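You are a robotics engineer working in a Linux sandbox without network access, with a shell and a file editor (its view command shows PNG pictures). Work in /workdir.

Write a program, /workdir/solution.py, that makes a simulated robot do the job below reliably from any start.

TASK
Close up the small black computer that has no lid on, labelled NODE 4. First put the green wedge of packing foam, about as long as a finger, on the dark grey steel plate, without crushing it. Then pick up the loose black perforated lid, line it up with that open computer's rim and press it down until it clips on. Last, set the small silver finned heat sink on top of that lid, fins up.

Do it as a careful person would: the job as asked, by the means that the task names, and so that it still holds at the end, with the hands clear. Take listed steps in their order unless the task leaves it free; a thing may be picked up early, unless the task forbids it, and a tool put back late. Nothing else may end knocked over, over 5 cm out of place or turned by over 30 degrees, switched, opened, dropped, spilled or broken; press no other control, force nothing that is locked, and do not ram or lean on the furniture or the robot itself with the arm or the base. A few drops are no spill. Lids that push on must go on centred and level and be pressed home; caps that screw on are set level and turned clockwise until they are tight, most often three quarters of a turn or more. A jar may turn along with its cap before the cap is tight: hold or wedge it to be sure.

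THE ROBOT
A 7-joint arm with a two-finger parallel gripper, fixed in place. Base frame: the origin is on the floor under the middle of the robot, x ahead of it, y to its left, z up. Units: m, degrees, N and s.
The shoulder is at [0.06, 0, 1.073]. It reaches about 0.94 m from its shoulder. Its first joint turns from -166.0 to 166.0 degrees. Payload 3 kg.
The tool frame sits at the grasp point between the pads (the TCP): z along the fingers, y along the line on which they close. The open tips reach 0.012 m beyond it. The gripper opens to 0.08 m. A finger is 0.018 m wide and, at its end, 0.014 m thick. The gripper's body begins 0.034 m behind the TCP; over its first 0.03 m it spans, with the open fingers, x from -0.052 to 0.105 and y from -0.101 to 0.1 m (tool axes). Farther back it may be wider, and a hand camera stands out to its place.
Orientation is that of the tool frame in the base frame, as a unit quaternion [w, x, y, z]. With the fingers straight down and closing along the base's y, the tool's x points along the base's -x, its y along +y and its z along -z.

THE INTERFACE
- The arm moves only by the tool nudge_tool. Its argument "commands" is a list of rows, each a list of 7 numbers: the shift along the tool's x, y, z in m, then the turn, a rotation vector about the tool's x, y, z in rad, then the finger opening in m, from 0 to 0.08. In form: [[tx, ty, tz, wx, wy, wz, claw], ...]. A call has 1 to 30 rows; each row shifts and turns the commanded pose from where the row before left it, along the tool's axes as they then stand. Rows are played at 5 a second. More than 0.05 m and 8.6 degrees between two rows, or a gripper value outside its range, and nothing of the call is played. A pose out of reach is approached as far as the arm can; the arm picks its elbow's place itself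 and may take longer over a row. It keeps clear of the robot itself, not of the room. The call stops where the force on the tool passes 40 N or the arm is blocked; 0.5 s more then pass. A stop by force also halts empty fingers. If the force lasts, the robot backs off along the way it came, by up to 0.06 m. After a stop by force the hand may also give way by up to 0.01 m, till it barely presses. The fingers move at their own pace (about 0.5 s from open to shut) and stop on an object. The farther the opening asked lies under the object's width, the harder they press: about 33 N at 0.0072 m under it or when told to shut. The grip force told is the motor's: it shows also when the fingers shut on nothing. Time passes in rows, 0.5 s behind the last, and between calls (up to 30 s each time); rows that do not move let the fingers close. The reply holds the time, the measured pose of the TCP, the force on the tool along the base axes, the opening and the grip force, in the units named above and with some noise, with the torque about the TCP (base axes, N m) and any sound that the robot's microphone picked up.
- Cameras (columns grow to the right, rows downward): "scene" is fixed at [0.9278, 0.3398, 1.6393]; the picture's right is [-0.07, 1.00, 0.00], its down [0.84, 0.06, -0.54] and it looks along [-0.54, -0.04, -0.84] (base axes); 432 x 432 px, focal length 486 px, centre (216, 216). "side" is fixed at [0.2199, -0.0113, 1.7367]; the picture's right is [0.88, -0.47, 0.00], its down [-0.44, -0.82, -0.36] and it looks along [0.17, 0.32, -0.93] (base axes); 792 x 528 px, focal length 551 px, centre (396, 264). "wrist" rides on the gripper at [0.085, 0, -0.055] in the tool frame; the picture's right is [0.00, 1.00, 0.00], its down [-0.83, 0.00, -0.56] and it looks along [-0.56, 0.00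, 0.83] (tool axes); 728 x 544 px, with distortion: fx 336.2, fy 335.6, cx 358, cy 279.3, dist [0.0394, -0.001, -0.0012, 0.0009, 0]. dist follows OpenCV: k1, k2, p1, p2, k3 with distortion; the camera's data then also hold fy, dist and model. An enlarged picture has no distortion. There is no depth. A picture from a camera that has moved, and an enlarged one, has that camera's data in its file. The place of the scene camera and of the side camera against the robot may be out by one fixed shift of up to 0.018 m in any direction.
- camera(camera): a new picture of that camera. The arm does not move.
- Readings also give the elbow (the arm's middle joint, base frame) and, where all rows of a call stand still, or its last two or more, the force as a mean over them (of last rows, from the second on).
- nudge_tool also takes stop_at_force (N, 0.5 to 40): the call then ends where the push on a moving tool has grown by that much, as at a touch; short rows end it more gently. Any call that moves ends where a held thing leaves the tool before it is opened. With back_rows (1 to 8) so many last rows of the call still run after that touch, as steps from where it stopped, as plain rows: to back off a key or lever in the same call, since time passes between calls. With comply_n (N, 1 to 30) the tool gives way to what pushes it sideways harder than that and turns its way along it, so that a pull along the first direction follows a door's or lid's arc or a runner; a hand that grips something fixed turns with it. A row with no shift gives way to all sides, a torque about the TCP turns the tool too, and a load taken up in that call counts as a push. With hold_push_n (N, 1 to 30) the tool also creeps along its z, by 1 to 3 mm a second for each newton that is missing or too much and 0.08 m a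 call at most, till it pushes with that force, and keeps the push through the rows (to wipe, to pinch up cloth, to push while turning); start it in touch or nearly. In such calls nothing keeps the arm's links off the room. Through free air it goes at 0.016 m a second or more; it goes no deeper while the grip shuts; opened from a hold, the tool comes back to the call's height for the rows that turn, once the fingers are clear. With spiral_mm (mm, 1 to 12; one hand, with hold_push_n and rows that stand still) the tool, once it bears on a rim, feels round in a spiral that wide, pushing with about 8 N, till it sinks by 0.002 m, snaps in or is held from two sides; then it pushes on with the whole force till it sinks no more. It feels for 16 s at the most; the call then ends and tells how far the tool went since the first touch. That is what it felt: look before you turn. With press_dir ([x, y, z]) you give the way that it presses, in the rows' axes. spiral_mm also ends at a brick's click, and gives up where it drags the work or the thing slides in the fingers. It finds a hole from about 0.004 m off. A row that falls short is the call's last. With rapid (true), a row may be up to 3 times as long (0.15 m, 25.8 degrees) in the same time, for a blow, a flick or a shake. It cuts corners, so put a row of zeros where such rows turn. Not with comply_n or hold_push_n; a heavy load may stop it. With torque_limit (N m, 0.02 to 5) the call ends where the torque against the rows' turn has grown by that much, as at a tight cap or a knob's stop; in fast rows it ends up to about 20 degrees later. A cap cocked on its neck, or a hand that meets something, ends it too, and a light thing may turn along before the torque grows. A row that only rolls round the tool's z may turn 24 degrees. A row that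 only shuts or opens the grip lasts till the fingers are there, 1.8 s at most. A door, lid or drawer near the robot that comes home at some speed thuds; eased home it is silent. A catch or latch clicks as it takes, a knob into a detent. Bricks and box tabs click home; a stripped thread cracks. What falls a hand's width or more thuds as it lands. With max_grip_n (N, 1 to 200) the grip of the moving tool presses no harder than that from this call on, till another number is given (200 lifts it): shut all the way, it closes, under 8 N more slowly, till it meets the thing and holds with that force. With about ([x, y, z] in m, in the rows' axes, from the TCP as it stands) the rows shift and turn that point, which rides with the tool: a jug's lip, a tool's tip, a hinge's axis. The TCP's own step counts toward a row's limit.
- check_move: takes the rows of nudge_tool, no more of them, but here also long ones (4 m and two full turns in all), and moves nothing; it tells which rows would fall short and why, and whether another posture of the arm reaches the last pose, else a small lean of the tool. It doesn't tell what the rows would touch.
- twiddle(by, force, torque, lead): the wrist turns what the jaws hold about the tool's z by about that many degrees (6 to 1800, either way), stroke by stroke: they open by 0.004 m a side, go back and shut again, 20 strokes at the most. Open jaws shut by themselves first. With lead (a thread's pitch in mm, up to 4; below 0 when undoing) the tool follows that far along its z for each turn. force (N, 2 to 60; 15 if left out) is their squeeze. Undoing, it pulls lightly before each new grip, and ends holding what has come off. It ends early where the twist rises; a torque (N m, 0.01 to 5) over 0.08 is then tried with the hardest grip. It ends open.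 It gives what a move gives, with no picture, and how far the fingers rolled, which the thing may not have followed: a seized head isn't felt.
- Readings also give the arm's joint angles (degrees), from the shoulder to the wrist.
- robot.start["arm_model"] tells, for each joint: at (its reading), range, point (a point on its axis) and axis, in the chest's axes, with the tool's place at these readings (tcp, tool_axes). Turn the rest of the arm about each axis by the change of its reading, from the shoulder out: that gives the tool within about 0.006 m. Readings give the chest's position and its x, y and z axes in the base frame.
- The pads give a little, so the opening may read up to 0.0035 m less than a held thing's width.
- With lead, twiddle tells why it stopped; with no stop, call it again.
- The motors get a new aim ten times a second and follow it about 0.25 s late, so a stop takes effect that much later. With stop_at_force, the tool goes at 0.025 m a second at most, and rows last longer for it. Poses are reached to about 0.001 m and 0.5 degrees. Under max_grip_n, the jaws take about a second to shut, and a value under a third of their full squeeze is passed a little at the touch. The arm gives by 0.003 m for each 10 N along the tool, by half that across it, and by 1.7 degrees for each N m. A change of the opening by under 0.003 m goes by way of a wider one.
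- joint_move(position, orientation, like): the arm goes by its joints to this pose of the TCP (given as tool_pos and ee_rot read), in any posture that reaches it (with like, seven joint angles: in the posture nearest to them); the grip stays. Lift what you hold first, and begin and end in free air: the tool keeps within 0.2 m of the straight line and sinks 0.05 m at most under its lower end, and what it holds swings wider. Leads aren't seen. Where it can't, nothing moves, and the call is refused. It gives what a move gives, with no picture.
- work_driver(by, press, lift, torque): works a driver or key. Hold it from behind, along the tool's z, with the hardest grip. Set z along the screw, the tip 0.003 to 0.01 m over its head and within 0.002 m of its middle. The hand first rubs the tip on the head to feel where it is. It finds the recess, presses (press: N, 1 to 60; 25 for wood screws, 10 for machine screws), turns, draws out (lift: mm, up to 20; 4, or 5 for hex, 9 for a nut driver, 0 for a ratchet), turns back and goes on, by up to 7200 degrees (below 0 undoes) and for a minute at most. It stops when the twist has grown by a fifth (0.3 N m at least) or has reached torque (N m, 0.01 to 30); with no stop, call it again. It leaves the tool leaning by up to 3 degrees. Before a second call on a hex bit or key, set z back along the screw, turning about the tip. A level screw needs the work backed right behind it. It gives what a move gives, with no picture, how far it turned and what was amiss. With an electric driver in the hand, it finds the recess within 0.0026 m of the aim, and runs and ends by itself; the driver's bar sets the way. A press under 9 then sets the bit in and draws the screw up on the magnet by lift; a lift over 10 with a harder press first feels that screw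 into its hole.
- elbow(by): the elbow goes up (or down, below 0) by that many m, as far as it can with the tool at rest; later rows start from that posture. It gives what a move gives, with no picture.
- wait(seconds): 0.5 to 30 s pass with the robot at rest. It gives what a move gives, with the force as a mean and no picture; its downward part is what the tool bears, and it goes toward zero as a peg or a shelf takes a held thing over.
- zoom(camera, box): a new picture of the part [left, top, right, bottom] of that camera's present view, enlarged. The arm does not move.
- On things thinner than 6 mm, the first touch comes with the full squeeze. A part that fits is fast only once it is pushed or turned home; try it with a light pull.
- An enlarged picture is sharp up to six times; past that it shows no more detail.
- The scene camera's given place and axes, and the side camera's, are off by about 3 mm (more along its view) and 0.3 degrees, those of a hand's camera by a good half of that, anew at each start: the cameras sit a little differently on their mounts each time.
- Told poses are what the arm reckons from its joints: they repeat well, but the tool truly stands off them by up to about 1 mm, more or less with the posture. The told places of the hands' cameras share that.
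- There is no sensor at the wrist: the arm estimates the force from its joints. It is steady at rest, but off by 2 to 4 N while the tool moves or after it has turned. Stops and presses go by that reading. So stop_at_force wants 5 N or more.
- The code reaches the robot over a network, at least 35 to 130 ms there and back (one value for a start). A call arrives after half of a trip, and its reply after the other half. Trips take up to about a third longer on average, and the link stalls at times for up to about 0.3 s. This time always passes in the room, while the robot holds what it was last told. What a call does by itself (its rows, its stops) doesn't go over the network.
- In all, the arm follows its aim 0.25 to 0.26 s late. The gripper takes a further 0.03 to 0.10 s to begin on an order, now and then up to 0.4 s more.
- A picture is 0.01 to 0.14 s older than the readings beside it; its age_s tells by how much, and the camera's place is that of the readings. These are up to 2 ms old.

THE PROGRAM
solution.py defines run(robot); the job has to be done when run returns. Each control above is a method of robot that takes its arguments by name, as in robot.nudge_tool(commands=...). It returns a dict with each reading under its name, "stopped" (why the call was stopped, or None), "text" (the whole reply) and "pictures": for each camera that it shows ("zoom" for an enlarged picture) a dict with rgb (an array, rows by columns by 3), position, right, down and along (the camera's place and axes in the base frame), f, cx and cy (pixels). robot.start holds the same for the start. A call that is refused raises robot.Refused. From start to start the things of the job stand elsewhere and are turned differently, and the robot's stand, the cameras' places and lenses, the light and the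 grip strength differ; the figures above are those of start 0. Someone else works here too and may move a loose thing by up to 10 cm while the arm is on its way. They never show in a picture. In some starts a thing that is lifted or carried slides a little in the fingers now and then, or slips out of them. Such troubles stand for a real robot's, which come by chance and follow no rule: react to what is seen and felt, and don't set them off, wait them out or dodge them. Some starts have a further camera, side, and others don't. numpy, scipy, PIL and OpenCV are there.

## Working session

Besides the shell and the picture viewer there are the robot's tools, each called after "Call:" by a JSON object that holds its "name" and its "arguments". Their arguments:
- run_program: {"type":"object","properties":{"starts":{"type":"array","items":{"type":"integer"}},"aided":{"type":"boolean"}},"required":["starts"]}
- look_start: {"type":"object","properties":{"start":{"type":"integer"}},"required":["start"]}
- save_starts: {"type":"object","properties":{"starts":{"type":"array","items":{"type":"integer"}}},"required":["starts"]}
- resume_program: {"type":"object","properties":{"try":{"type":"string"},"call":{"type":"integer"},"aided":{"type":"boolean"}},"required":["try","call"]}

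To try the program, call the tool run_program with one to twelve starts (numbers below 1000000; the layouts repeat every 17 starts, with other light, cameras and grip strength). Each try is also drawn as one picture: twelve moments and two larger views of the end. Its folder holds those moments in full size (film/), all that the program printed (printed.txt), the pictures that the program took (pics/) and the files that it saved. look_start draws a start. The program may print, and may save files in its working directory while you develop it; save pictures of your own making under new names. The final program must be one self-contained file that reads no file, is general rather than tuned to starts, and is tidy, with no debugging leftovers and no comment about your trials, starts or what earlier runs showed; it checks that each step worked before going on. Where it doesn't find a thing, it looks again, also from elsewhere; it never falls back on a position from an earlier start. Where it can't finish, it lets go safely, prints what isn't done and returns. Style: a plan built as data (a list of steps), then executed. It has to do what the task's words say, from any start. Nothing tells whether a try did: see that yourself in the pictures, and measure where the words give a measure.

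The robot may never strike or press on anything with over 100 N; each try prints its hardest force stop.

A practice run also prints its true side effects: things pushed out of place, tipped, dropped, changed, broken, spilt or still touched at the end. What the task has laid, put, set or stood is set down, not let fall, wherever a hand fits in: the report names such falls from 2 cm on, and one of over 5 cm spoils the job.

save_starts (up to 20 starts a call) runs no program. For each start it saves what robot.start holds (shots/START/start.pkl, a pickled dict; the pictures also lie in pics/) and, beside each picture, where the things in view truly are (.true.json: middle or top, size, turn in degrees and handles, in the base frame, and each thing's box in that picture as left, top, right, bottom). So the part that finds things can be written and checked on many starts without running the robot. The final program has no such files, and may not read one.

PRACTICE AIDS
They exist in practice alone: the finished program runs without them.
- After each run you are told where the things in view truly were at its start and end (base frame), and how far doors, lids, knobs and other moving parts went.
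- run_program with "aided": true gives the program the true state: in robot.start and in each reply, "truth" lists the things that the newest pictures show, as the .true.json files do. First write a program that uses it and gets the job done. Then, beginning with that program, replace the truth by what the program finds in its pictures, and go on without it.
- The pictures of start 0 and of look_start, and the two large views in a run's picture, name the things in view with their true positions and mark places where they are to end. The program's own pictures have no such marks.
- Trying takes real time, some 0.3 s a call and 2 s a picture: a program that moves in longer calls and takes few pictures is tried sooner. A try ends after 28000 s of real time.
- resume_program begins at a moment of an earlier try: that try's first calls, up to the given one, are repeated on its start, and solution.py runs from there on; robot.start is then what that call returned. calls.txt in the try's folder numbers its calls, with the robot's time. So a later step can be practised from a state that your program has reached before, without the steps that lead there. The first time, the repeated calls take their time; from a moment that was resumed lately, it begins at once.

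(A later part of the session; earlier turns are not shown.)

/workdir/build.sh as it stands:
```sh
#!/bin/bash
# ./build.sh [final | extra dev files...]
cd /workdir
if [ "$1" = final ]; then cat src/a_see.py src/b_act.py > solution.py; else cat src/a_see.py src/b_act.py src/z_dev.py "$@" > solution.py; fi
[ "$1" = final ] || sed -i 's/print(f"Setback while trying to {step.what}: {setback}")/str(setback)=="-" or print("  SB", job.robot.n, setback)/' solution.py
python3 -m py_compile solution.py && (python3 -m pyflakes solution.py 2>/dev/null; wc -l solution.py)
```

```bash
cd /workdir && cat src/b_act.py
```

```text
# ---------------------------------------------------------------------------------- the arm

class Setback(Exception):
    """Something did not go as meant; the step has to start over."""
    cost = 1


class Missing(Setback):
    """A search from all sides has failed; it is not worth repeating often."""
    cost = 7

    def __init__(self, thing):
        super().__init__(f"the {thing.name} is nowhere to be seen")


FINGERTIP = 0.012                  # how far the tips reach beyond the TCP
FINGER = (0.018, 0.014)            # a fingertip's width and thickness
PALM = 0.034                       # how far the gripper's body lies behind the TCP
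PALM_OUTLINE = np.array([(x, y, -PALM) for x in (-0.03, 0.03) for y in (-0.1, -0.05, 0.05, 0.1)]
                        + [(0.105, y, -PALM) for y in (-0.025, 0.025)])
WIDE_OPEN = 0.08
FULL_SQUEEZE = 200                 # as a limit on the grip, this means none
WRIST_BEHIND, WRIST_INWARD, WRIST_REACH = 0.207, 0.088, 0.714
TWIST_RANGE = (-110.0, 200.0)      # the hand's yaw against the direction from the shoulder
# Edges of a finger's dark pad in the tool frame (mm, y counted from the pad's face): two ends and
# the direction to the brighter side. They show where the wrist camera really sits.
PAD_EDGES = np.array([[(8.03, 1.17, 9.75), (7.58, 7.3, 10.29), (1, 0, 1)],
                      [(8.97, 9.42, 5.06), (9.21, 9.37, -6.99), (0, 1, 0)],
                      [(5.7, 8.06, -6.28), (-6.59, 7.97, -6.39), (0, 1, 0)],
                      [(-8.76, 2.22, -5.72), (-8.43, 8.29, -6.07), (-1, 0, -1)],
                      [(-8.81, 0.21, -7.77), (-8.43, -0.03, -0.85), (0, -1, 0)]]) / 1000


def fingers_down(yaw):
    """Tool axes with the fingers straight down and the wrist camera looking toward yaw."""
    return turn(yaw * UP) @ np.diag([-1.0, 1.0, -1.0])


def raised(pose, height):
    return Pose(pose.p + height * UP, pose.R)


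class Arm:
    """Moves, grips and pictures in terms of poses."""

    def __init__(self, robot):
        self.robot = robot
        start = robot.start
        self.shoulder = (np.array(start["chest position"])
                         + np.array(start["arm_model"]["point"][0]) @ np.array(start["chest axes"]))
        self.opening = WIDE_OPEN
        self.holding = self.held_width = self.pose = None
        self.heard = ""
        self._note(start)
        wrist = start["pictures"].get("wrist") or robot.camera(camera="wrist")["pictures"]["wrist"]
        self.tool_from_lens = View(wrist).pose.inverse().carry(self.pose)
        self.lens_shift, self.cast = np.zeros(3), 0.0

    def _note(self, reply):
        w, x, y, z = reply["ee_rot"]
        self.came_from = self.pose
        self.pose = Pose(np.array(reply["tool_pos"]), Rotation.from_quat([x, y, z, w]).as_matrix())
        self.width, self.joints = reply["width"], reply["joint angles"]
        self.heard += str(reply.get("heard") or "")
        stopped = reply.get("stopped")
        if self.holding and ("left the tool" in (stopped or "") or not self.feels_load()):
            raise Setback(f"the fingers lost their hold on the {self.holding.name}")
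        return stopped

    def feels_load(self):
        """The fingers stay told to shut, so they close as soon as the load is gone."""
        return self.width > 0.5 * self.held_width

    # ---- looking

    def look(self):
        """A view from the wrist, with the fingers blanked out."""
        view = self.bare_look().balance(self.cast)
        for side in (1, -1):
            view.hide(self.pose.place([
                (flank * x, side * (self.width / 2 + y), z) for flank in (1, -1)
                for x, y, z in ((0.0105, -0.001, 0.0135), (0.0105, 0.015, 0.0135),
                                (0.012, -0.001, -0.036), (0.012, 0.03, -0.036))]))
        return view

    def bare_look(self):
        view = View(self.robot.camera(camera="wrist")["pictures"]["wrist"])
        self.pose = view.pose.carry(self.tool_from_lens)
        view.eye = view.eye + self.pose.R @ self.lens_shift
        return view

    def find_lens(self, views):
        """Correct the wrist camera's place, in these views too, by where it sees the finger pads."""
        edges = np.concatenate([(PAD_EDGES + np.outer((1, 1, 0), (0, self.width / 2, 0))) * (1, side, 1)
                                for side in (1, -1)])
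        points = np.linspace(edges[:, 0], edges[:, 1], 8, axis=1).reshape(-1, 3)
        bright = unit(np.repeat(edges[:, 2], 8, axis=0))

        def model(view, shift):
            tool = view.pose.carry(self.tool_from_lens)
            return tool.place(points - shift), bright @ tool.R.T, True

        shift, share = fit_edges(views, model, (0.003,) * 3, (16, 10, 6, 3))
        if share < 0.5:
            raise Setback("the wrist camera does not make out the finger pads")
        self.lens_shift = self.lens_shift + shift
        for view in views:
            view.eye = view.eye + view.pose.carry(self.tool_from_lens).R @ shift

    # ---- poses

    def bearing(self, point):
        return heading(point - self.shoulder)

    def around(self, bearing, radius, z):
        return at_height(self.shoulder + radius * turn(bearing * UP)[:, 0], z)

    def twist(self, pose):
        low = np.mean(TWIST_RANGE) - 180
        return (pose.yaw + 180 - self.bearing(pose.p) - low) % 360 + low

    def can_reach(self, places):
        return (np.abs(apart(places, self.shoulder) - 0.55) < 0.35) & (places[..., 0] > -0.15)

    def hand(self, point, yaw):
        """The fingers-down pose at point, leaning outward no more than the reach demands."""
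        outward = unit((point - self.shoulder) * (1, 1, 0))
        for lean in np.arange(0.0, 24.0, 0.5):
            swing = turn(lean * np.cross(outward, UP))
            wrist = point + swing @ (WRIST_BEHIND * UP - WRIST_INWARD * outward)
            if np.linalg.norm(wrist - self.shoulder) <= WRIST_REACH:
                break
        return Pose(point, swing @ fingers_down(yaw))

    def strain(self, pose):
        """0 for a pose in the middle of the last joint's range, over 1 beyond its ends."""
        return abs(self.twist(pose) - np.mean(TWIST_RANGE)) / (np.ptp(TWIST_RANGE) / 2)

    # ---- moving

    def play(self, steps, **options):
        """Play steps (shift and turn in the tool's axes); returns why they stopped, if they did."""
        rows = [[*map(float, step), float(self.opening)] for step in steps]
        for first in range(0, len(rows), 30):
            stopped = self._note(self.robot.nudge_tool(commands=rows[first:first + 30], **options))
            if stopped:
                return stopped
        return None

    def follow(self, points, axes, pace, **options):
        """Go through closely spaced poses in rows no longer than pace."""
        turns = Rotation.from_matrix(axes[:-1].transpose(0, 2, 1) @ axes[1:]).magnitude()
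        lengths = np.linalg.norm(np.diff(points, axis=0), axis=1)
        effort = np.r_[0, np.cumsum(np.maximum(lengths / pace, np.degrees(turns) / 7) + 1e-9)]
        marks = np.linspace(0, effort[-1], int(np.ceil(effort[-1])) + 1)
        poses = [Pose(np.array([np.interp(mark, effort, column) for column in points.T]), R)
                 for mark, R in zip(marks, Slerp(effort, Rotation.from_matrix(axes))(marks).as_matrix())]
        steps = [a.inverse().carry(b) for a, b in zip(poses, poses[1:])]
        rows = [(*step.p, *Rotation.from_matrix(step.R).as_rotvec()) for step in steps]
        return self.play(rows + [np.zeros(6)], **options)

    def line(self, goal, pace=0.02, **options):
        return self.follow(np.array([self.pose.p, goal.p]), np.array([self.pose.R, goal.R]), pace, **options)

    def go(self, goal, tolerance=0.002, pace=0.02):
        """Go straight to a pose in free air and make sure that the hand is there."""
        for _ in range(3):
            if self.line(goal, pace):
                raise Setback("the hand met something on its way")
            if apart(self.pose.p, goal.p) < tolerance and abs(self.pose.p[2] - goal.p[2]) < 0.002:
                return
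        if np.linalg.norm(self.pose.p - goal.p) > tolerance + 0.004:
            raise Setback("the hand does not get where it has to")

    def feel_down(self, goal):
        """Go down to goal, the last part slowly; True if the hand touched something on the way."""
        near = raised(goal, 0.012)
        if self.pose.p[2] > near.p[2] + 0.004 and self.line(near, 0.003, stop_at_force=6):
            return True
        return bool(self.line(goal, 0.001, stop_at_force=6))

    def swing(self, goal, floor):
        """Go round the base to goal, never lower than floor(places) between the two ends."""
        ends = [(self.bearing(pose.p), apart(pose.p, self.shoulder), pose.p[2], self.twist(pose),
                 *np.degrees(Rotation.from_matrix(pose.R @ fingers_down(pose.yaw + 180).T).as_rotvec()))
                for pose in (self.pose, goal)]
        path = np.linspace(*ends, 60)
        points = np.array([self.around(*row[:3]) for row in path])
        points[:, 2] = np.maximum(points[:, 2], floor(points))
        axes = np.array([turn(row[4:]) @ fingers_down(row[0] + row[3]) for row in path])
        if self.follow(np.r_[[self.pose.p], points, [goal.p]], np.r_[axes[:1], axes, axes[-1:]], 0.03):
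            raise Setback("the hand met something on its way")
        if np.linalg.norm(self.pose.p - goal.p) > 0.003:
            self.go(goal)

    def unwind(self, z):
        """Work close to the base swings the elbow aside; bring it back over the hand."""
        bearing = self.bearing(self.pose.p)
        if abs(self.joints[0] - bearing) < 35:
            return
        self.line(Pose(at_height(self.pose.p, z), self.pose.R), 0.04)
        point = self.around(bearing, max(0.42, apart(self.pose.p, self.shoulder)), z)
        x, y, z, w = Rotation.from_matrix(self.pose.R).as_quat().tolist()
        like = [float(bearing), 20, 0, 110, 0, 50, -float(self.twist(self.pose))]
        self._note(self.robot.joint_move(position=point.tolist(), orientation=[w, x, y, z], like=like))

    def push(self, force, rows=6, **options):
        """Stand still and push along the fingers with that force."""
        self.play([np.zeros(6)] * rows, hold_push_n=force, **options)

    def grip(self, force=FULL_SQUEEZE):
        """Shut the fingers with no more than that force and let them come to rest."""
        self.opening = 0.0
        self.play([np.zeros(6)], max_grip_n=force)
        self.play([np.zeros(6)] * 3)

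    def still_holds(self):
        """Whether the load is felt in most of a few readings at rest."""
        thing, self.holding, felt = self.holding, None, 0
        for _ in range(3):
            self.play([np.zeros(6)])
            felt += self.feels_load()
        self.holding = thing if felt > 1 else None
        return felt > 1

    def release(self, opening):
        self.holding, self.opening = None, min(opening, WIDE_OPEN)
        self.play([np.zeros(6)] * 2)


# ---------------------------------------------------------------------------------- the job

LID_DEPTH = 0.0045                 # what the clipped lid adds to the computer's height
LID_PERCH = 0.0033                 # how high a loose lid's middle lies over the rim
FOAM_OPENING, FOAM_SQUEEZE = 0.042, 3
CLIP_FORCE = 24
OVER_BENCH, OVER_MAT = 0.033, 0.022    # room left under the hand and its load on the way
# How far a thing may be off, along and about its own axes, when its outline is fitted.
LOOSE = (0.005, 0.005, 0.005, 5, 5, 3)
LEVEL = (0.005, 0.005, 0.005, 0.01, 0.01, 3)
STANDING = (0.004, 0.004, 0.0003, 0.01, 0.01, 1)
PINCHED = (0.005, 0.0003, 0.003, 0.5, 8, 0.5)


class Job:
    """What is known of the bench in this run, and the actions of the plan."""

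    def __init__(self, robot):
        self.robot, self.arm = robot, Arm(robot)
        self.cameras = [name for name in ("scene", "side") if name in robot.start["pictures"]]
        self.middle = None         # of the work, where the scene camera points
        self.bench = None          # height of its top
        self.mat = None
        self.case = None           # the open computer, its x axis pointing away from its free end
        self.last_seen = {}        # poses by the things' names
        self.in_hand = None        # pose of the held thing in the tool frame
        self.lid_misses = 0
        self.wedge_clearance = 0.004   # of the fingertips over the rim; less once the wedge has sunk in

    # ---- heights and room

    @property
    def rim(self):
        return self.case.p[2] + CASE.shape.height / 2

    @property
    def mat_top(self):
        return self.case.p[2] - CASE.shape.height / 2

    def over_case(self, places, margin=0.0):
        return CASE.shape.covers(self.case.inverse().place(places), margin)

    def ground(self, places, margin=0.002):
        """The height of the bench, the mat or the open computer's rim under these places, with
        the mat and the computer taken to be larger by the margin."""
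        return np.where(self.over_case(places, margin), self.rim,
                        np.where(self.mat.gap(places) < margin, self.mat_top, self.bench))

    def fingertips(self, hand, opening):
        """The corners of both fingertips."""
        return hand.place([(x * FINGER[0] / 2, side * (opening / 2 + y), FINGERTIP)
                           for x in (1, -1) for side in (1, -1) for y in (0, FINGER[1])])

    def crowding(self, hand, opening):
        """How many points of the hand would be in the mat or in what stands on it."""
        tips, palm = self.fingertips(hand, opening), hand.place(PALM_OUTLINE)
        return ((tips[:, 2] < self.ground(tips) - 0.006).sum()
                + ((self.mat.gap(palm) < -0.015) & (palm[:, 2] < self.rim + 2 * LID_DEPTH)).sum())

    def best_hand(self, point, yaws, opening):
        """Of the hands at point with these yaws, the one with the most room and the least strain."""
        def cost(hand):
            strain = self.arm.strain(hand)
            return 100 * (strain > 1) + self.crowding(hand, opening) + strain / 2
        return min((self.arm.hand(point, yaw) for yaw in yaws), key=cost)

    def front(self):
        """The direction from the computer, square to its length, to the robot's side."""
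        return min((side * self.case.R[:, 1] for side in (1, -1)),
                   key=lambda way: apart(self.case.p + 0.15 * way, self.arm.shoulder))

    def porch(self):
        """A place on the open bench in front of the computer: between the two there is only mat."""
        places = self.case.p + np.outer(np.arange(0, 0.5, 0.005), self.front())
        return at_height(places[np.argmax(self.mat.gap(places) > 0.11)], self.bench)

    def cruise(self, places):
        """The lowest height at which the hand and its load pass safely over these places."""
        if self.case is None:
            return self.bench + 0.13
        depth = FINGERTIP
        if self.arm.holding:
            depth = max(depth, self.in_hand.place(self.arm.holding.shape.vertices)[:, 2].max())
< truncated lines 316-589 >
... + np.array([0, 180]), FOAM_OPENING)
        tips = self.fingertips(hand, FOAM_OPENING)
        clearance = self.wedge_clearance if self.over_case(wedge.p) else 0.0015
        return raised(hand, (self.ground(tips) + clearance - tips[:, 2]).max())

    def pick_wedge(self):
        arm = self.arm
        self.last_seen.setdefault(WEDGE.name, self.case)
        wedge, hand = self.close_in(WEDGE, self.measure_wedge, self.wedge_grasp)
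        arm.release(FOAM_OPENING)
        if arm.feel_down(hand):
            self.back_off(0.002)
        arm.grip(FOAM_SQUEEZE)
        if not 0.008 < arm.width < 0.032:
            self.wedge_clearance = max(self.wedge_clearance - 0.0025, -0.008)
            raise Setback("the fingers missed the foam wedge")
        self.wedge_clearance = min(self.wedge_clearance, 0.0015)
        self.take(WEDGE, wedge)
        self.lift()

    def lay_wedge(self):
        arm = self.arm
        if self.mat.gap(arm.pose.p) < 0:
            self.pass_porch(arm.pose.R)
        plate = self.find(PLATE, self.measure_plate)
        depth = max(self.in_hand.p[2] + WEDGE.shape.height / 2 - 0.004, FINGERTIP + 0.002)
        hand = arm.hand(plate.p + (PLATE.shape.height / 2 + depth) * UP, arm.pose.yaw + 180)
        self.travel(raised(hand, 0.014))
        self.set_down(hand)

    def check_wedge(self):
        """It must lie wholly on the plate. If a fall has turned it over, it is rolled back."""
        self.arm.release(WIDE_OPEN)
        for _ in range(8):
            view = self.look()
            wedge = self.measure_wedge(view, self.last_seen[WEDGE.name])
            plate = self.measure_plate(view, self.last_seen[PLATE.name])
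            if not (wedge and plate):
                raise Setback("the foam wedge is not to be seen on the plate")
            if not PLATE.shape.covers(plate.inverse().place(wedge.place(WEDGE.shape.vertices))).all():
                raise Setback("the foam wedge is not wholly on the plate")
            wedge = self.wedge_at_rest([view], wedge)
            if wedge.R[2, 2] < 0.5:
                self.travel(self.best_hand(self.arm.pose.p, wedge.yaw + np.array([90, -90]), WIDE_OPEN))
                wedge = self.wedge_at_rest([view, self.look()], wedge)
            self.last_seen[WEDGE.name] = wedge
            if wedge.R[2, 2] > 0.5:
                return
            self.roll_wedge(wedge, plate)
        print("The foam wedge is on the plate, but may not be the same way up as it was.")

    def wedge_at_rest(self, views, wedge):
        """The wedge on the plate, lying on that one of its four faces which suits the views best."""
        top = self.bench + PLATE.shape.height
        heights = (WEDGE.shape.height, WEDGE.shape.width) * 2
        seeds = [Pose(at_height(wedge.p, top + height / 2), turn((90 * quarters, 0, 0)))
                 for quarters, height in enumerate(heights)]
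        return best(search(views, WEDGE, [seed], 0.008, 0.001, count=400) for seed in seeds)[1]

    def roll_wedge(self, wedge, plate):
        """Roll it a quarter turn about its length, by one fingertip pressed lightly on its top."""
        way = np.cross(UP, wedge.R[:, 0])
        if way @ (-wedge.R[:, 2] if wedge.tilt > 45 else plate.p - wedge.p) < 0:
            way = -way
        corners = wedge.place(WEDGE.shape.vertices)
        width, height = np.ptp(corners @ way), np.ptp(corners[:, 2])
        hinge = wedge.place((-0.006, 0, 0)) + (width * way - height * UP) / 2
        spoke = (height - 0.0035) * UP - 0.36 * height * way
        tips = hinge + turn(np.outer(np.linspace(0, 75, 16), np.cross(UP, way))) @ spoke
        points = np.r_[tips, [tips[-1] + 0.015 * way]] - WIDE_OPEN / 2 * way + FINGERTIP * UP
        hand = self.best_hand(points[0], wedge.yaw + np.array([0, 180]), WIDE_OPEN)
        self.travel(raised(hand, 0.012))
        self.arm.go(raised(hand, 0.008), 0.001)
        self.arm.line(hand, 0.002, stop_at_force=12)
        self.arm.follow(points, np.array([hand.R] * len(points)), 0.002, stop_at_force=12)
        self.back_off(0.055)

    # ---- the lid

    def lid_grasp(self, lid):
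        point = lid.p + (FINGERTIP - LID.shape.height / 2) * UP
        return self.best_hand(point, lid.yaw + np.array([0, 180]), WIDE_OPEN)

    def look_for_fallen_lid(self):
        """Its pose if it was lost near the computer and lies there, from two sides."""
        if LID.name not in self.last_seen or apart(self.last_seen[LID.name].p, self.case.p) > 0.15:
            return None
        self.arm.opening, views = WIDE_OPEN, []
        for way in (-self.front(), self.case.R[:, 0]):
            self.travel(self.arm.hand(self.case.p + 0.03 * self.front() + 0.1 * UP, heading(way)))
            views.append(self.look())
        return self.measure_fallen_lid(views)

    def pick_lid(self):
        arm = self.arm
        lid = self.look_for_fallen_lid()
        if lid:
            hand = self.lid_grasp(lid)
            self.travel(Pose(at_height(hand.p, self.rim + 0.04), hand.R))
        else:
            lid, hand = self.close_in(LID, self.measure_lid, self.lid_grasp)
        if self.over_case(lid.p, 0.003):
            if arm.feel_down(raised(hand, -0.001 * min(self.lid_misses, 2))):
                raise Setback("the fingers do not come down beside the lid")
        elif lid.tilt > 4 or lid.p[2] > self.bench + 0.01 or self.crowding(hand, WIDE_OPEN):
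            self.draw_lid_clear(lid)
            raise Setback("the lid lay where the fingers could not get round it")
        elif not arm.feel_down(raised(hand, -0.006)) or arm.pose.p[2] > hand.p[2] + 0.006:
            raise Setback("the fingers do not come down beside the lid")
        arm.grip()
        if abs(arm.width - LID.shape.width) > 0.005:
            self.lid_misses += 1
            raise Setback("the fingers missed the lid")
        self.take(LID, arm.pose.carry(Pose((FINGERTIP - LID.shape.height / 2) * UP, fingers_down(0).T)))
        self.lift()
        self.check_lid_held()

    def draw_lid_clear(self, lid):
        """Draw the lid toward the open bench: if it leans, with the fingertips behind it, and if
        it lies flat, with the fingertips on top."""
        arm, way = self.arm, self.front()
        top = lid.place(LID.shape.vertices)[:, 2].max()
        behind = LID.shape.width / 2 * np.cos(np.radians(lid.tilt)) + 0.015 if lid.tilt > 12 else 0.0
        if top < self.rim + 0.005:
            behind = min(behind, (lid.p - self.case.p) @ way - CASE.shape.width / 2 - 0.013)
        hand = arm.hand(at_height(lid.p - behind * way, arm.pose.p[2]), heading(-way))
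        self.travel(hand)
        arm.release(0.02)
        floor = max(self.ground(self.fingertips(hand, 0.02)).max() + 0.0015, top - 0.012)
        on_top = arm.feel_down(Pose(at_height(hand.p, floor + FINGERTIP - (0 if behind > 0 else 0.004)), hand.R))
        if on_top and arm.pose.p[2] - FINGERTIP > self.rim - 0.003:
            raise Setback("the lid is not felt where it was seen")
        distance = 0.05 if behind > 0 else max(0.05, 0.115 - self.mat.gap(lid.p))
        goal = Pose(arm.pose.p + distance * way, hand.R)
        if on_top:
            arm.line(goal, distance / 28, hold_push_n=6)
            arm.push(2, 2)
        else:
            arm.line(goal, 0.004, stop_at_force=8)
        self.last_seen[LID.name] = Pose(lid.p + 0.7 * distance * way, lid.R)
        self.back_off(0.02)

    def check_lid_held(self):
        """Measure how the lid sits in the fingers now."""
        view = self.arm.look()
        view.hide(self.case.place(np.minimum(CASE.shape.vertices[:4] * (0.93, 0.93, 1), (0, 1, 1))))
        share, lid = 0, None
        for pitch in (0, 12, -12, 24, -24):
            for slide in (0, 0.009, -0.009, 0.018, -0.018):
                if share < 0.85:
                    seed = self.in_hand.carry(Pose(np.array([slide, 0, 0]), turn((0, pitch, 0))))
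                    fit = refine([view], LID.shape, self.arm.pose.carry(seed), PINCHED, (24, 12, 6, 3))
                    share, lid = best([(share, lid), fit])
        if share < 0.5:
            raise Setback("the lid cannot be made out in the fingers")
        self.take(LID, lid)

    def seat(self):
        """The hand that puts the held lid squarely on the rim."""
        lid = Pose(at_height(self.case.p, self.rim + LID.shape.height / 2), self.case.R)
        return lid.carry(self.in_hand.inverse())

    def press_lid_on(self):
        arm = self.arm
        if not self.over_case(arm.pose.p):
            self.pass_porch(self.seat().R)
        self.travel(raised(self.seat(), 0.024))
        self.check_lid_held()
        share, case = refine([self.look()], CASE.shape, self.case, STANDING, (12, 6, 3))
        if share < 0.5:
            self.put_aside()
            self.measure_case()
            raise Setback("the open computer was not where it had been")
        self.case = case
        arm.go(raised(self.seat(), 0.007), 0.0008)
        arm.holding, arm.heard = None, ""
        arm.feel_down(raised(self.seat(), -0.005))
        arm.push(CLIP_FORCE)
        arm.push(2)
        if "snap" not in arm.heard and "click" not in arm.heard:
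            arm.holding = LID
            raise Setback("the lid did not snap in")
        self.back_off(0.0008)
        arm.release(WIDE_OPEN)
        self.back_off(0.05)

    def measure_closed_case(self, view):
        score, box = search([view], CLOSED, [raised(self.case, LID.shape.height / 2)], 0.03, 0.0, yaw=10)
        share, box = refine([view], CLOSED.shape, box, STANDING)
        if score < CLOSED.enough or share < 0.65:
            raise Setback("the computer is not to be seen with its lid flush")
        self.case = Pose(at_height(box.p, self.case.p[2]), box.R)

    def check_lid(self):
        """The computer must now be a plain black box that shows nothing of its green board."""
        self.travel(self.arm.hand(self.case.p + 0.075 * UP, self.case.yaw))
        view = self.look()
        self.measure_closed_case(view)
        if self.looks_open(view):
            raise Setback("the computer is still open")

    # ---- the heat sink

    def sink_grasp(self, sink):
        """On the flat outer fins, unless only the other way round leaves the hand room."""
        point = sink.p + (FINGERTIP + 0.0025 - SINK.shape.height / 2) * UP
        hands = [self.best_hand(point, sink.yaw + quarter + np.array([0, 180]), 0.048) for quarter in (0, 90)]
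        return min(hands, key=lambda hand: self.crowding(hand, 0.048))

    def pick_sink(self):
        arm = self.arm
        sink, hand = self.close_in(SINK, self.measure_sink, self.sink_grasp)
        arm.release(0.048)
        arm.feel_down(hand)
        if arm.pose.p[2] > hand.p[2] + 0.005:
            raise Setback("the fingers do not come down beside the heat sink")
        arm.grip()
        if abs(arm.width - SINK.shape.width) > 0.005:
            raise Setback("the fingers missed the heat sink")
        self.take(SINK, sink)
        self.lift()

    def perch(self):
        """The hand that stands the held heat sink on the middle of the lid."""
        point = at_height(self.case.p, self.rim + LID_DEPTH + SINK.shape.height / 2)
        hands = [Pose(point, turn(quarter * UP) @ self.case.R).carry(self.in_hand.inverse())
                 for quarter in (0, 90, 180, 270)]
        return min(hands, key=lambda pose: pose.R[:, 0] @ self.case.R[:, 0])

    def set_sink_down(self):
        if not self.over_case(self.arm.pose.p):
            self.pass_porch(self.perch().R)
        self.travel(raised(self.perch(), 0.019))
        self.measure_closed_case(self.look())
        self.arm.go(raised(self.perch(), 0.008))
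        self.set_down(raised(self.perch(), -0.006))

    def check_sink(self):
        sink = self.measure_sink(self.look(), self.case)
        if not (sink and sink.p[2] > self.rim and self.over_case(sink.place(SINK.shape.vertices)).all()):
            raise Setback("the heat sink does not stand on the lid with its fins up")

    # ---- setbacks and ending

    def recover(self):
        """Take stock after a setback: keep what is still held, and get the hand clear."""
        arm, thing = self.arm, self.arm.holding
        way_back = arm.came_from.p - arm.pose.p
        if thing and not arm.still_holds():
            overrun = unit(way_back) * min(np.linalg.norm(way_back), 0.08)
            self.last_seen[thing.name] = Pose(self.load.p + overrun, self.load.R)
            arm.holding = None
        if not arm.holding:
            arm.release(arm.width + 0.015)
        if self.bench is not None:
            self.lift()

    def put_aside(self):
        """Set the load, if there is one, on the open bench."""
        if self.arm.holding:
            self.pass_porch(self.arm.pose.R)
            self.set_down(Pose(self.porch() + (FINGERTIP - 0.003) * UP, self.arm.pose.R))

    def withdraw(self):
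        if self.case is not None:
            self.travel(Pose(self.porch() + 0.22 * UP, self.arm.pose.R))


# ---------------------------------------------------------------------------------- the plan

# fetch takes the step's thing into the hand; it is left out of a new try while the thing is held.
# patience is how much the step's setbacks may cost before the job is given up.
Step = namedtuple("Step", "what fetch actions patience")

PLAN = [
    Step("measure the bench", None, [Job.measure_bench], 3),
    Step("find the open computer", None, [Job.measure_case], 8),
    Step("find the steel plate", None, [Job.spot_plate], 8),
    Step("put the foam wedge on the steel plate", Job.pick_wedge, [Job.lay_wedge, Job.check_wedge], 20),
    Step("clip the lid onto the open computer", Job.pick_lid, [Job.press_lid_on], 20),
    Step("see that the lid is on", None, [Job.check_lid], 3),
    Step("set the heat sink on the lid, fins up", Job.pick_sink, [Job.set_sink_down, Job.check_sink], 20),
    Step("take the hand away", None, [Job.withdraw], 2),
]
GIVE_UP = Step("let go and take the hand away", None, [Job.put_aside, Job.withdraw], 3)


def carry_out(job, step):
    """Run a step, over again after each setback; True once it went through."""
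    spent = 0
    while spent < step.patience:
        try:
            if spent or step is GIVE_UP:
                job.recover()
            if step.fetch and not job.arm.holding:
                step.fetch(job)
            for action in step.actions:
                action(job)
            return True
        except (Setback, job.robot.Refused) as setback:
            print(f"Setback while trying to {step.what}: {setback}")
            spent += getattr(setback, "cost", 1)
    return False


def run(robot):
    job = Job(robot)
    for number, step in enumerate(PLAN):
        if not carry_out(job, step):
            carry_out(job, GIVE_UP)
            print("Not done: " + "; ".join(left.what for left in PLAN[number:]) + ".")
            return
    print("Done: the wedge is on the plate, the lid is clipped on and the heat sink stands on it.")
```

```bash
cd /workdir && sed -n 312,592p src/b_act.py
```

```text
            return self.bench + 0.13
        depth = FINGERTIP
        if self.arm.holding:
            depth = max(depth, self.in_hand.place(self.arm.holding.shape.vertices)[:, 2].max())
        return depth + np.interp(self.mat.gap(places), (0.06, 0.11), (self.rim + OVER_MAT, self.bench + OVER_BENCH))

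    def travel(self, goal):
        if not self.arm.holding and apart(goal.p, self.arm.pose.p) > 0.12:
            self.arm.unwind(self.bench + 0.2)
        self.arm.swing(goal, self.cruise)

    def pass_porch(self, axes):
        """Loads go to and from the computer this way, and so never over the other devices."""
        porch = self.porch()
        self.travel(Pose(at_height(porch, self.cruise(porch)), axes))

    def back_off(self, height):
        self.arm.line(raised(self.arm.pose, height))

    # ---- finding things

    def levels(self):
        """The heights on which a loose thing may have come to lie."""
        return self.bench, self.mat_top, self.rim + LID_DEPTH / 2

    def may_lie(self, view, places, level):
        """Whether a thing seen at these places can be lying on that level."""
        behind_case = self.over_case(view.aim(self.rim + 0.005, places)) & (level < self.rim)
        return ((self.ground(places, -0.015) < level + 0.005) & (self.ground(places, 0.015) > level - 0.005)
                & ~behind_case)

    def sightings(self, thing, camera):
        """Rough poses of a thing in a new picture of a camera, the likeliest first."""
        view = self.look() if camera == "wrist" else View(self.robot.camera(camera=camera)["pictures"][camera])
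        if thing is SINK:
            found = self.sink_sightings(view, camera)
        elif thing is CASE:
            found = spot(view, CASE, self.bench + 0.035, self.arm.can_reach, 0.0)
        else:
            found = spot(view, thing, self.bench + thing.shape.height / 2, self.on_bench, 0.0)
        return [(view, pose) for score, pose in found[:2] if score > thing.enough]

    def on_bench(self, places):
        return self.arm.can_reach(places) & (self.mat.gap(places) > 0)

    def sink_sightings(self, view, camera):
        """Fins show only in enlarged pictures: go through the bench patch by patch, beginning
        where something small differs from its surroundings."""
        places = grid(UP * (self.bench + SINK.shape.height / 2), 1.0, 0.005)
        colours = np.where(self.on_bench(places)[..., None], view.colours(places), np.nan)
        tone = coolness(colours) + np.abs(darkness(colours) - local_mean(darkness(colours), 20)) / 3
        odd = local_mean(tone, 5) - local_mean(tone, 20)
        found = []
        for place in peaks(places, odd / (local_mean(np.abs(odd), 30) + 0.005), 0.1, 24):
            patch = view
            if camera != "wrist":
                half = min(0.12 / view.grain(place), 100)
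                middle = np.clip(view.pixels(place), half, np.array(view.rgb.shape[1::-1]) - half - 1)
                box = [int(edge) for edge in (*(middle - half), *(middle + half))]
                patch = View(self.robot.zoom(camera=camera, box=box)["pictures"]["zoom"])
            found.append(spot_sink(patch, place, 0.11))
            if found[-1][0] > SINK.enough + 0.1:
                break
        return sorted(found, key=lambda entry: -entry[0])

    def leads(self, thing):
        """Where to look for a thing: where it was last seen, then wherever a camera shows
        something like it, with the arm in one place after another."""
        if thing.name in self.last_seen:
            yield None, self.last_seen[thing.name]
        for camera in self.cameras:
            yield from self.sightings(thing, camera)
        if thing in (WEDGE, LID, SINK):
            yield None, self.case
        bearing = self.arm.bearing(self.middle)
        for aside, radius in ((45, 0.45), (0, 0.4), (-45, 0.45), (-25, 0.68), (25, 0.68)):
            self.travel(self.arm.hand(self.arm.around(bearing + aside, radius, self.bench + 0.2), bearing + aside))
            for camera in self.cameras + ["wrist"]:
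                yield from self.sightings(thing, camera)

    def find(self, thing, measure):
        """Bring the hand over a thing and return its pose as measure(view, guess) gives it."""
        tried = []
        for _, guess in self.leads(thing):
            if sum(apart(guess.p, place) < 0.04 for place in tried) > 1:
                continue
            tried.append(guess.p)
            for aside, rise in ((0, 0.02), (90, 0.04)) if self.arm.holding else ((0, 0.055), (90, 0.07)):
                point = at_height(guess.p, self.cruise(guess.p) + rise)
                self.travel(self.best_hand(point, guess.yaw + aside + np.array([0, 180]), WIDE_OPEN))
                pose = measure(self.look(), guess)
                if pose:
                    self.last_seen[thing.name] = pose
                    return pose
        raise Missing(thing)

    def close_in(self, thing, measure, grasp):
        """Hover just over a thing, following it if it has been moved. Returns its pose and the
        hand that grasp(pose) gives for it."""
        self.arm.opening = WIDE_OPEN
        pose = self.find(thing, measure)
        for _ in range(6):
            hand = grasp(pose)
            top = max(pose.place(thing.shape.vertices)[:, 2].max(),
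                      self.ground(self.fingertips(hand, WIDE_OPEN), 0.01).max(),
                      self.rim - PALM if self.mat.gap(pose.p) < 0.11 else self.bench)
            hover = Pose(at_height(hand.p, top + FINGERTIP + 0.018), hand.R)
            self.travel(hover)
            before, pose = pose, measure(self.look(), pose)
            if pose is None:
                pose = self.find(thing, measure)
                continue
            self.last_seen[thing.name] = pose
            hand = grasp(pose)
            if apart(pose.p, before.p) < 0.008 and hand.R[:, 0] @ hover.R[:, 0] > 0.97:
                self.arm.go(Pose(at_height(hand.p, hover.p[2]), hand.R))
                return pose, hand
        raise Setback(f"the {thing.name} does not stay where it was seen")

    def measure_plate(self, view, guess):
        seed = Pose(at_height(guess.p, self.bench + PLATE.shape.height / 2), guess.R)
        score, pose = search([view], PLATE, [seed], 0.04, 0.0, yaw=12)
        return pose if score > PLATE.enough else None

    def measure_wedge(self, view, guess):
        """The foam is only a little greener than the mat, so the mat's green is taken out of the
        picture wherever it is the backdrop."""
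        places = grid(at_height(guess.p, self.bench), 0.3, 0.01)
        mat = places[self.mat.gap(places) < 0.025]
        case = self.case.place(CASE.shape.vertices)
        backdrop = view.silhouette(np.r_[mat, mat + (self.mat_top - self.bench) * UP, case]) & ~view.silhouette(case)
        view.balance(0.8 * MAT_GREEN * backdrop)
        seeds = []
        for level in self.levels():
            places = grid(at_height(guess.p, level + 0.007), 0.15, 0.004)
            foam = local_mean(foam_colour(view.colours(places)), 6) > 0.6
            seeds += list(places[foam & self.may_lie(view, places, level)])
        if not seeds:
            return None
        score, pose = best(search([view], WEDGE, [Pose(seed, turn((roll, 0, 0))) for seed in seeds],
                                  0.005, 0.004, tilt=8, count=400) for roll in (0, 90, 180, 270))
        return pose if score > WEDGE.enough else None

    def measure_lid(self, view, guess):
        def nearby(places):
            return (apart(places, guess.p) < 0.15) & (self.mat.gap(places) > 0)
        seeds = [pose for _, pose in spot(view, LID, self.bench + 0.005, nearby, 0.01, 2)]
        if not seeds:
            return None
        score, pose = search([view], LID, seeds, 0.008, 0.012, yaw=12, tilt=14, count=500)
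        share, pose = refine([view], LID.shape, pose, LOOSE, (14, 8, 4, 3))
        return pose if min(score, share) > LID.enough else None

    def measure_fallen_lid(self, views):
        """A lid that lies on the computer or just before it. Black on black, it shows only where
        it juts out, or else by hiding the green board."""
        is_open = any(self.looks_open(view) for view in views)
        squared = Pose(at_height(self.case.p, self.rim + LID_PERCH), self.case.R)
        blacks = [np.nanmedian(darkness(view.colours(grid(squared.p, 0.03, 0.002)))) for view in views]
        for view in views:
            view.hide(self.case.place(CASE.shape.vertices))
        on_rim = cover_overhang(views, blacks, squared)
        juts_out = apart(on_rim.p, squared.p) > 0.015
        if not (juts_out or is_open):
            return on_rim
        _, leaning = best(search(views, LID, [self.leaning_lid(distance, slope)], 0.01, 0.002, 15, 6, 200)
                          for distance in (0.045, 0.07, 0.095) for slope in (0, 30))
        fits = [(0, None)]
        for seed, doubt, credit in [(leaning, LOOSE, 0.0)] + ([(on_rim, STANDING, 0.1)] if juts_out else []):
            share, pose = refine(views, LID.shape, seed, doubt, (14, 8, 4, 3))
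            score = np.mean([likeness(view, LID, pose.p[None], pose.R[None], 0.002) for view in views])
            fits.append((min(score, share) + credit, pose))
        score, pose = best(fits)
        return pose if score > 0.52 else None

    def leaning_lid(self, distance, slope):
        """The lid that far in front of the computer, sloping down to whatever is under its front edge."""
        way = self.front()
        axes, middle = turn(slope * np.cross(UP, way)), self.case.p + distance * way
        to_edge = axes @ way * LID.shape.width / 2 * (slope > 0)
        return Pose(at_height(middle, self.ground(middle + to_edge) + 0.002 - to_edge[2]), axes @ self.case.R)

    def looks_open(self, view):
        return search([view], CASE, [self.case], 0.002, 0.0, yaw=1, count=60)[0] > CASE.enough

    def measure_sink(self, view, guess):
        levels = self.levels() if self.mat.gap(guess.p) < 0.1 else [self.bench]
        score, pose = best(spot_sink(view, at_height(guess.p, level + SINK.shape.height / 2), 0.13)
                           for level in levels)
        return pose if score > SINK.enough else None

    # ---- holding things

    @property
    def load(self):
        return self.arm.pose.carry(self.in_hand)

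    def look(self):
        """A view from the wrist, with the load blanked out."""
        view = self.arm.look()
        if self.arm.holding:
            vertices = self.arm.holding.shape.vertices
            view.hide(self.load.place(vertices + 0.001 * np.sign(vertices)))
        return view

    def take(self, thing, pose):
        """Note that the closed fingers hold the thing, which is at pose."""
        self.arm.holding, self.arm.held_width = thing, self.arm.width
        self.in_hand = self.arm.pose.inverse().carry(pose)

    def lift(self):
        self.arm.line(raised(self.arm.pose, max(0.0, self.cruise(self.arm.pose.p) - self.arm.pose.p[2])), 0.01)

    def set_down(self, hand):
        """Lower the load until it touches or the hand is at that pose, let go and draw back."""
        thing, self.arm.holding = self.arm.holding, None
        self.arm.feel_down(hand)
        self.last_seen[thing.name] = self.load
        self.arm.release(self.arm.width + 0.022)
        self.back_off(0.065)

    # ---- getting one's bearings

    def measure_bench(self):
        """Its height follows from two wrist pictures taken a little apart."""
        arm, scene = self.arm, View(self.robot.start["pictures"]["scene"])
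        heights = arm.shoulder[2] - np.arange(0.15, 0.45, 0.004)
        self.middle = scene.aim(np.median(heights))
        bearing, z = arm.bearing(self.middle), max(arm.pose.p[2], arm.shoulder[2] - 0.07)
        radius = np.clip(apart(self.middle, arm.shoulder), 0.45, 0.6)
        views = []
        for aside in (-9, 9):
            arm.swing(arm.hand(arm.around(bearing + aside, radius, z), bearing), lambda _: z)
            views.append(arm.bare_look())
        arm.find_lens(views)
        z, agreement = surface_height(views, arm.around(bearing, radius + 0.03, 0), heights)
        if agreement < 0.3:
            raise Setback("the bench top cannot be made out")
        self.bench = z

    def measure_case(self):
        for wide, guess in self.leads(CASE):
            point = at_height(guess.p, self.bench + 0.15)
            self.travel(min((self.arm.hand(point, guess.yaw + half) for half in (0, 180)), key=self.arm.strain))
            view = self.arm.look()
            score, case = search([view], CASE, [guess], 0.02, 0.012, count=500)
            if score < CASE.enough:
                continue
            self.arm.cast += green_cast(view, case)
            beyond = grid(np.array([CASE.shape.length / 2 + 0.03, 0, -CASE.shape.height / 2]), 0.012, 0.004)
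            ahead, behind = ((greenness(view.colours(case.place(beyond * (end, 1, 1)))) > 0.02).sum()
                             for end in (1, -1))
            if ahead > behind:
                case = Pose(case.p, turn(180 * UP) @ case.R)
            views = []
            for height in (0.11, 0.075):
                self.arm.swing(self.arm.hand(case.p + height * UP, case.yaw), lambda _: self.bench)
                views.append(self.arm.look())
            _, case = search(views, CASE, [case], 0.004, 0.004, yaw=3)
            share, case = refine(views, CASE.shape, case, LEVEL)
            if share > 0.4:
                self.case, self.mat = case, self.mat or Mat(wide, guess, case.p)
                return
        raise Missing(CASE)

    # ---- the foam wedge

    def spot_plate(self):
        """Know roughly where it is, so as not to search for it with the wedge in hand."""
        for _, guess in self.leads(PLATE):
            self.last_seen[PLATE.name] = guess
            return
        raise Missing(PLATE)

    def wedge_grasp(self, wedge):
        """Over the wedge's thick part. The pads hold foam best with their middles either level
        with its top or well below that."""
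        hand = self.best_hand(wedge.p + 0.008 * UP, wedge.yaw + np.array([0, 180]), FOAM_OPENING)
        tips = self.fingertips(hand, FOAM_OPENING)
        clearance = self.wedge_clearance if self.over_case(wedge.p) else 0.0015
        return raised(hand, (self.ground(tips) + clearance - tips[:, 2]).max())
```

View /workdir/runs/034_start103/film.png

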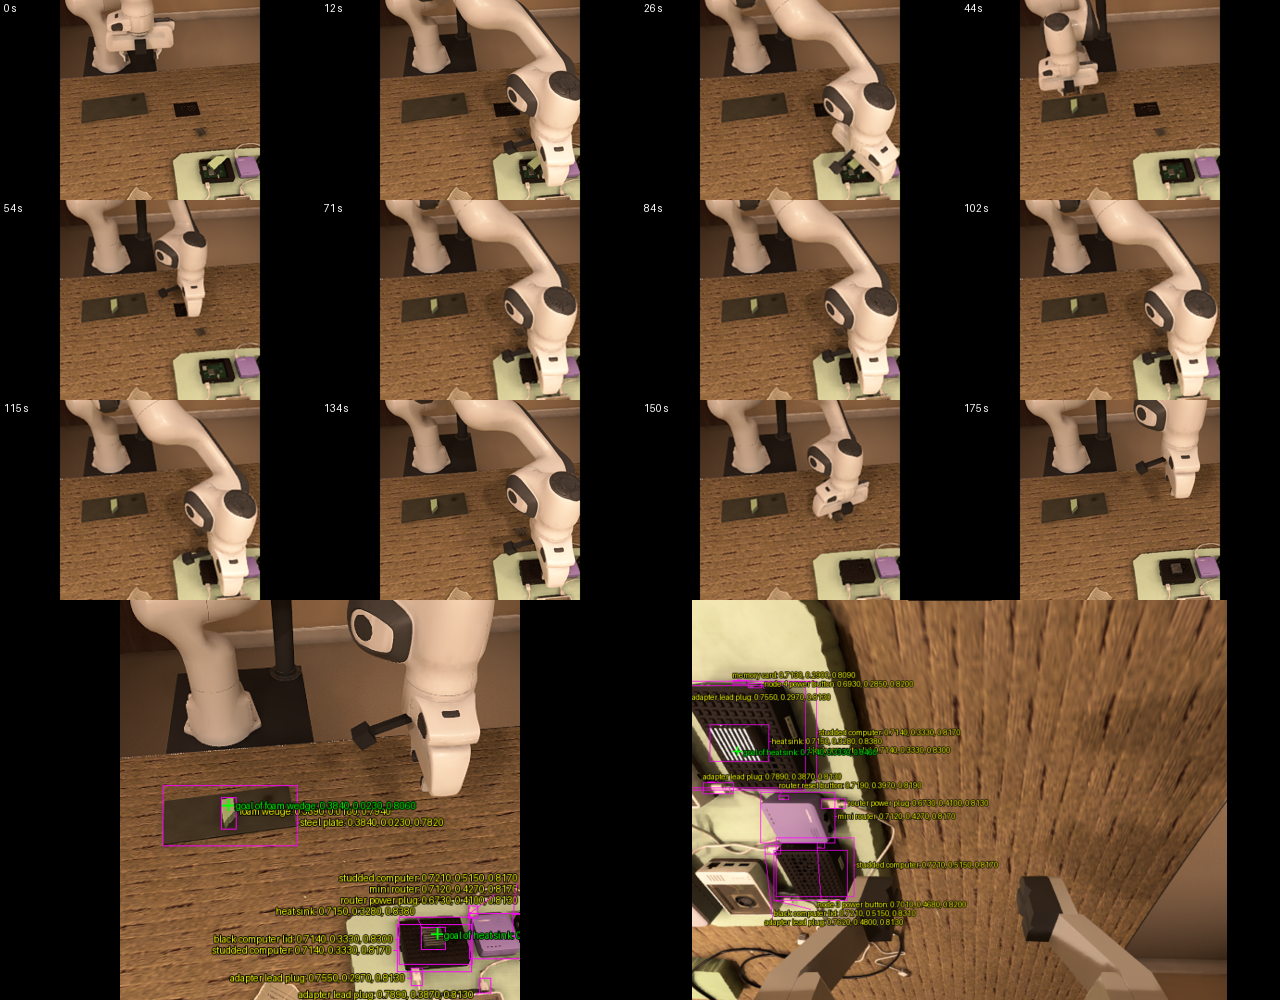

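```bash
cd /workdir && cp solution.py dev/solution_034.py && cp -r src dev/src_034 && cat src/z_dev.py && cat dev/lg dev/sum.py && ./build.sh
```

```text
# ======================= DEV HARNESS (not part of the final program) =======================
import json as _json, time as _time, traceback as _tb, functools as _ft
np.set_printoptions(precision=4, suppress=True, linewidth=220)
_LOG = open("log.txt", "w"); _PICS = []; _S = {}; _J = {}
def _log(*x): print(*x, file=_LOG, flush=True)
def _fmt(x):
    if isinstance(x, Pose): return "Pose(%s yaw %.1f tilt %.1f)" % (x.p, x.yaw, x.tilt)
    if isinstance(x, Thing): return x.name
    if isinstance(x, (tuple, list)): return "[" + ", ".join(_fmt(y) for y in x[:4]) + "]"
    if isinstance(x, (float, np.floating)): return "%.4f" % x
    if isinstance(x, (View, Job, Arm, Prism)) or callable(x): return "."
    return str(x)
_N = {'W': 'foam wedge', 'L': 'black computer lid', 'C': 'studded computer', 'H': 'heat sink', 'P': 'steel plate'}
def _truth(r):
    ch = []
    for k in 'WCLHP':
        c = [t for t in r.get('truth') or [] if t['name'] == _N[k]]
        if k == 'L' and c: c = [t for t in c if not (abs(t['centre'][2] - 0.831) < 0.002 and 0.15 < np.linalg.norm(np.array(t['centre'][:2]) - _S['C'][:2]) < 0.22)]
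        if k == 'C' and c: c = [t for t in c if np.linalg.norm(np.array(t['centre'][:2]) - _S.get('C', _S['W'])[:2]) < 0.13]
        if not c: continue
        t = c[0]; v = np.array([*t['centre'], t['yaw'], t['tilt']])
        if k not in _S or np.abs(v - _S[k]).max() > 1e-4: ch.append(f"{k}={v.tolist()}")
        _S[k] = v
    return ch
class _Robot:
    def __init__(s, r): s.r = r; s.start = dict(r.start); s.Refused = r.Refused; s.n = 0; _log('start', *_truth(r.start))
    def __getattr__(s, name):
        def f(**k):
            r = getattr(s.r, name)(**k); s.n += 1
            if name in ('camera', 'zoom'):
                ch = _truth(r); a = _J['job'].arm
                _log('  #%d' % s.n, name, k, *ch)
                _PICS.append(dict(n=s.n, tag=[f.name for f in _tb.extract_stack() if f.name in Job.__dict__], p=a.pose.p.tolist(), R=a.pose.R.tolist(), w=a.width, lens=a.lens_shift.tolist(), cast=float(a.cast), hold=a.holding and a.holding.name, case=_J['job'].case and [x.tolist() for x in _J['job'].case], S={k: v.tolist() for k, v in _S.items()}))
                _json.dump(_PICS, open('pics.json', 'w'))
            else:
                o = {a: b for a, b in k.items() if a != 'commands'}
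                _log('  #%d' % s.n, r['clock'], name[:5], len(k.get('commands', [])), o or '', r['tool_pos'], 'F', r['wrist_force'], 'w', r['width'], r['gripper_force'], 'q', [round(x) for x in r['joint angles']], (r['stopped'] or '')[-45:], r.get('heard') or '', 'OOR' if 'out of reach' in r['text'] else '', *_truth(r))
                _J['clock'] = r['clock']
            return r
        return f
def _wrap(fn, name):
    @_ft.wraps(fn)
    def g(*a, **k):
        t = _time.process_time(); _J['d'] = _J.get('d', 0) + (name in ('spot', 'spot_sink'))
        try: r = fn(*a, **k)
        finally: _J['d'] -= name in ('spot', 'spot_sink')
        if not _J['d']: _log(name, *[x.name for x in a if isinstance(x, Thing)], '->', _fmt(r), 't%.1f' % (_time.process_time() - t))
        return r
    return g
for _n in ('search', 'spot', 'refine', 'spot_sink', 'surface_height'): globals()[_n] = _wrap(globals()[_n], _n)
_init = Job.__init__
def _i(s, r): _init(s, r); _J['job'] = s
Job.__init__ = _i
def _act(fn):
    def g(job):
        _log('==', fn.__name__)
        try: fn(job)
        except Exception as e: _log('!!', repr(e)); raise
    return g
PLAN = [s._replace(fetch=s.fetch and _act(s.fetch), actions=[_act(a) for a in s.actions]) for s in PLAN]
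Job.recover = _act(Job.recover)
for _n in ('measure_wedge', 'measure_lid', 'measure_sink', 'measure_fallen_lid'): setattr(Job, _n, _wrap(getattr(Job, _n), _n))
_run = run
def run(robot):
    r = _Robot(robot); _J['robot'] = r
    if 'dev_setup' in globals(): dev_setup(r)
    _run(r)
    j = _J['job']; a = j.arm
    import pickle; pickle.dump(dict(bench=j.bench, case=j.case and tuple(j.case), mat=j.mat and j.mat.outline, middle=j.middle), open('job.pkl', 'wb'))
    print('clock', _J['clock'], 'calls', r.n, 'bench %.4f' % j.bench, 'lens', a.lens_shift * 1000)
    b = a.bearing(a.pose.p)
    a.line(Pose(a.around(b, 0.45, 1.1), turn((b + 120) * UP) @ turn((0, -30, 0)) @ np.diag([-1., 1, -1])), 0.04); robot.camera(camera='wrist')
#!/bin/bash
# dev/lg run from to  : compact log lines
grep -v -e "camera {'camera': 'wrist'}$" -e '^spot ' /workdir/runs/$1/log.txt | awk '/^search foam/{l=$0;n++;next} {if(n==1)print l; n=0; print}' | sed -e 's/ q \[[^]]*\]//; s/Pose//; s/ t[0-9.]*$//; s/nudge //; s/{.stop_at_force.: 6}/S6/; s/l; the commanded pose is now the measured one/LEFT/; s/ the row.s line, as far along as the tool got/TOUCH/; s/camera {.camera.: //; s/, /,/g; s/  */ /g' | cut -c1-170 | sed -n "${2:-1},${3:-\$}p"
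import sys,glob,json,os,re,numpy as np
for d in sorted(glob.glob('/workdir/runs/'+sys.argv[1]),key=lambda d:int(d.split('start')[-1])):
    L=open(d+'/log.txt').read().split('\n'); out=[]
    for i,l in enumerate(L):
        if l.startswith('!!'):
            c=[x for x in L[:i] if x.startswith('  #')][-1]
            out.append(c.split()[0]+' '+l[12:-2][-38:]+' '+' '.join(re.findall(r'[WLHC]=\[[^]]*\]',c)).replace(', ',','))
    print(os.path.basename(d),*out,sep='\n   ')
1486 solution.py
```

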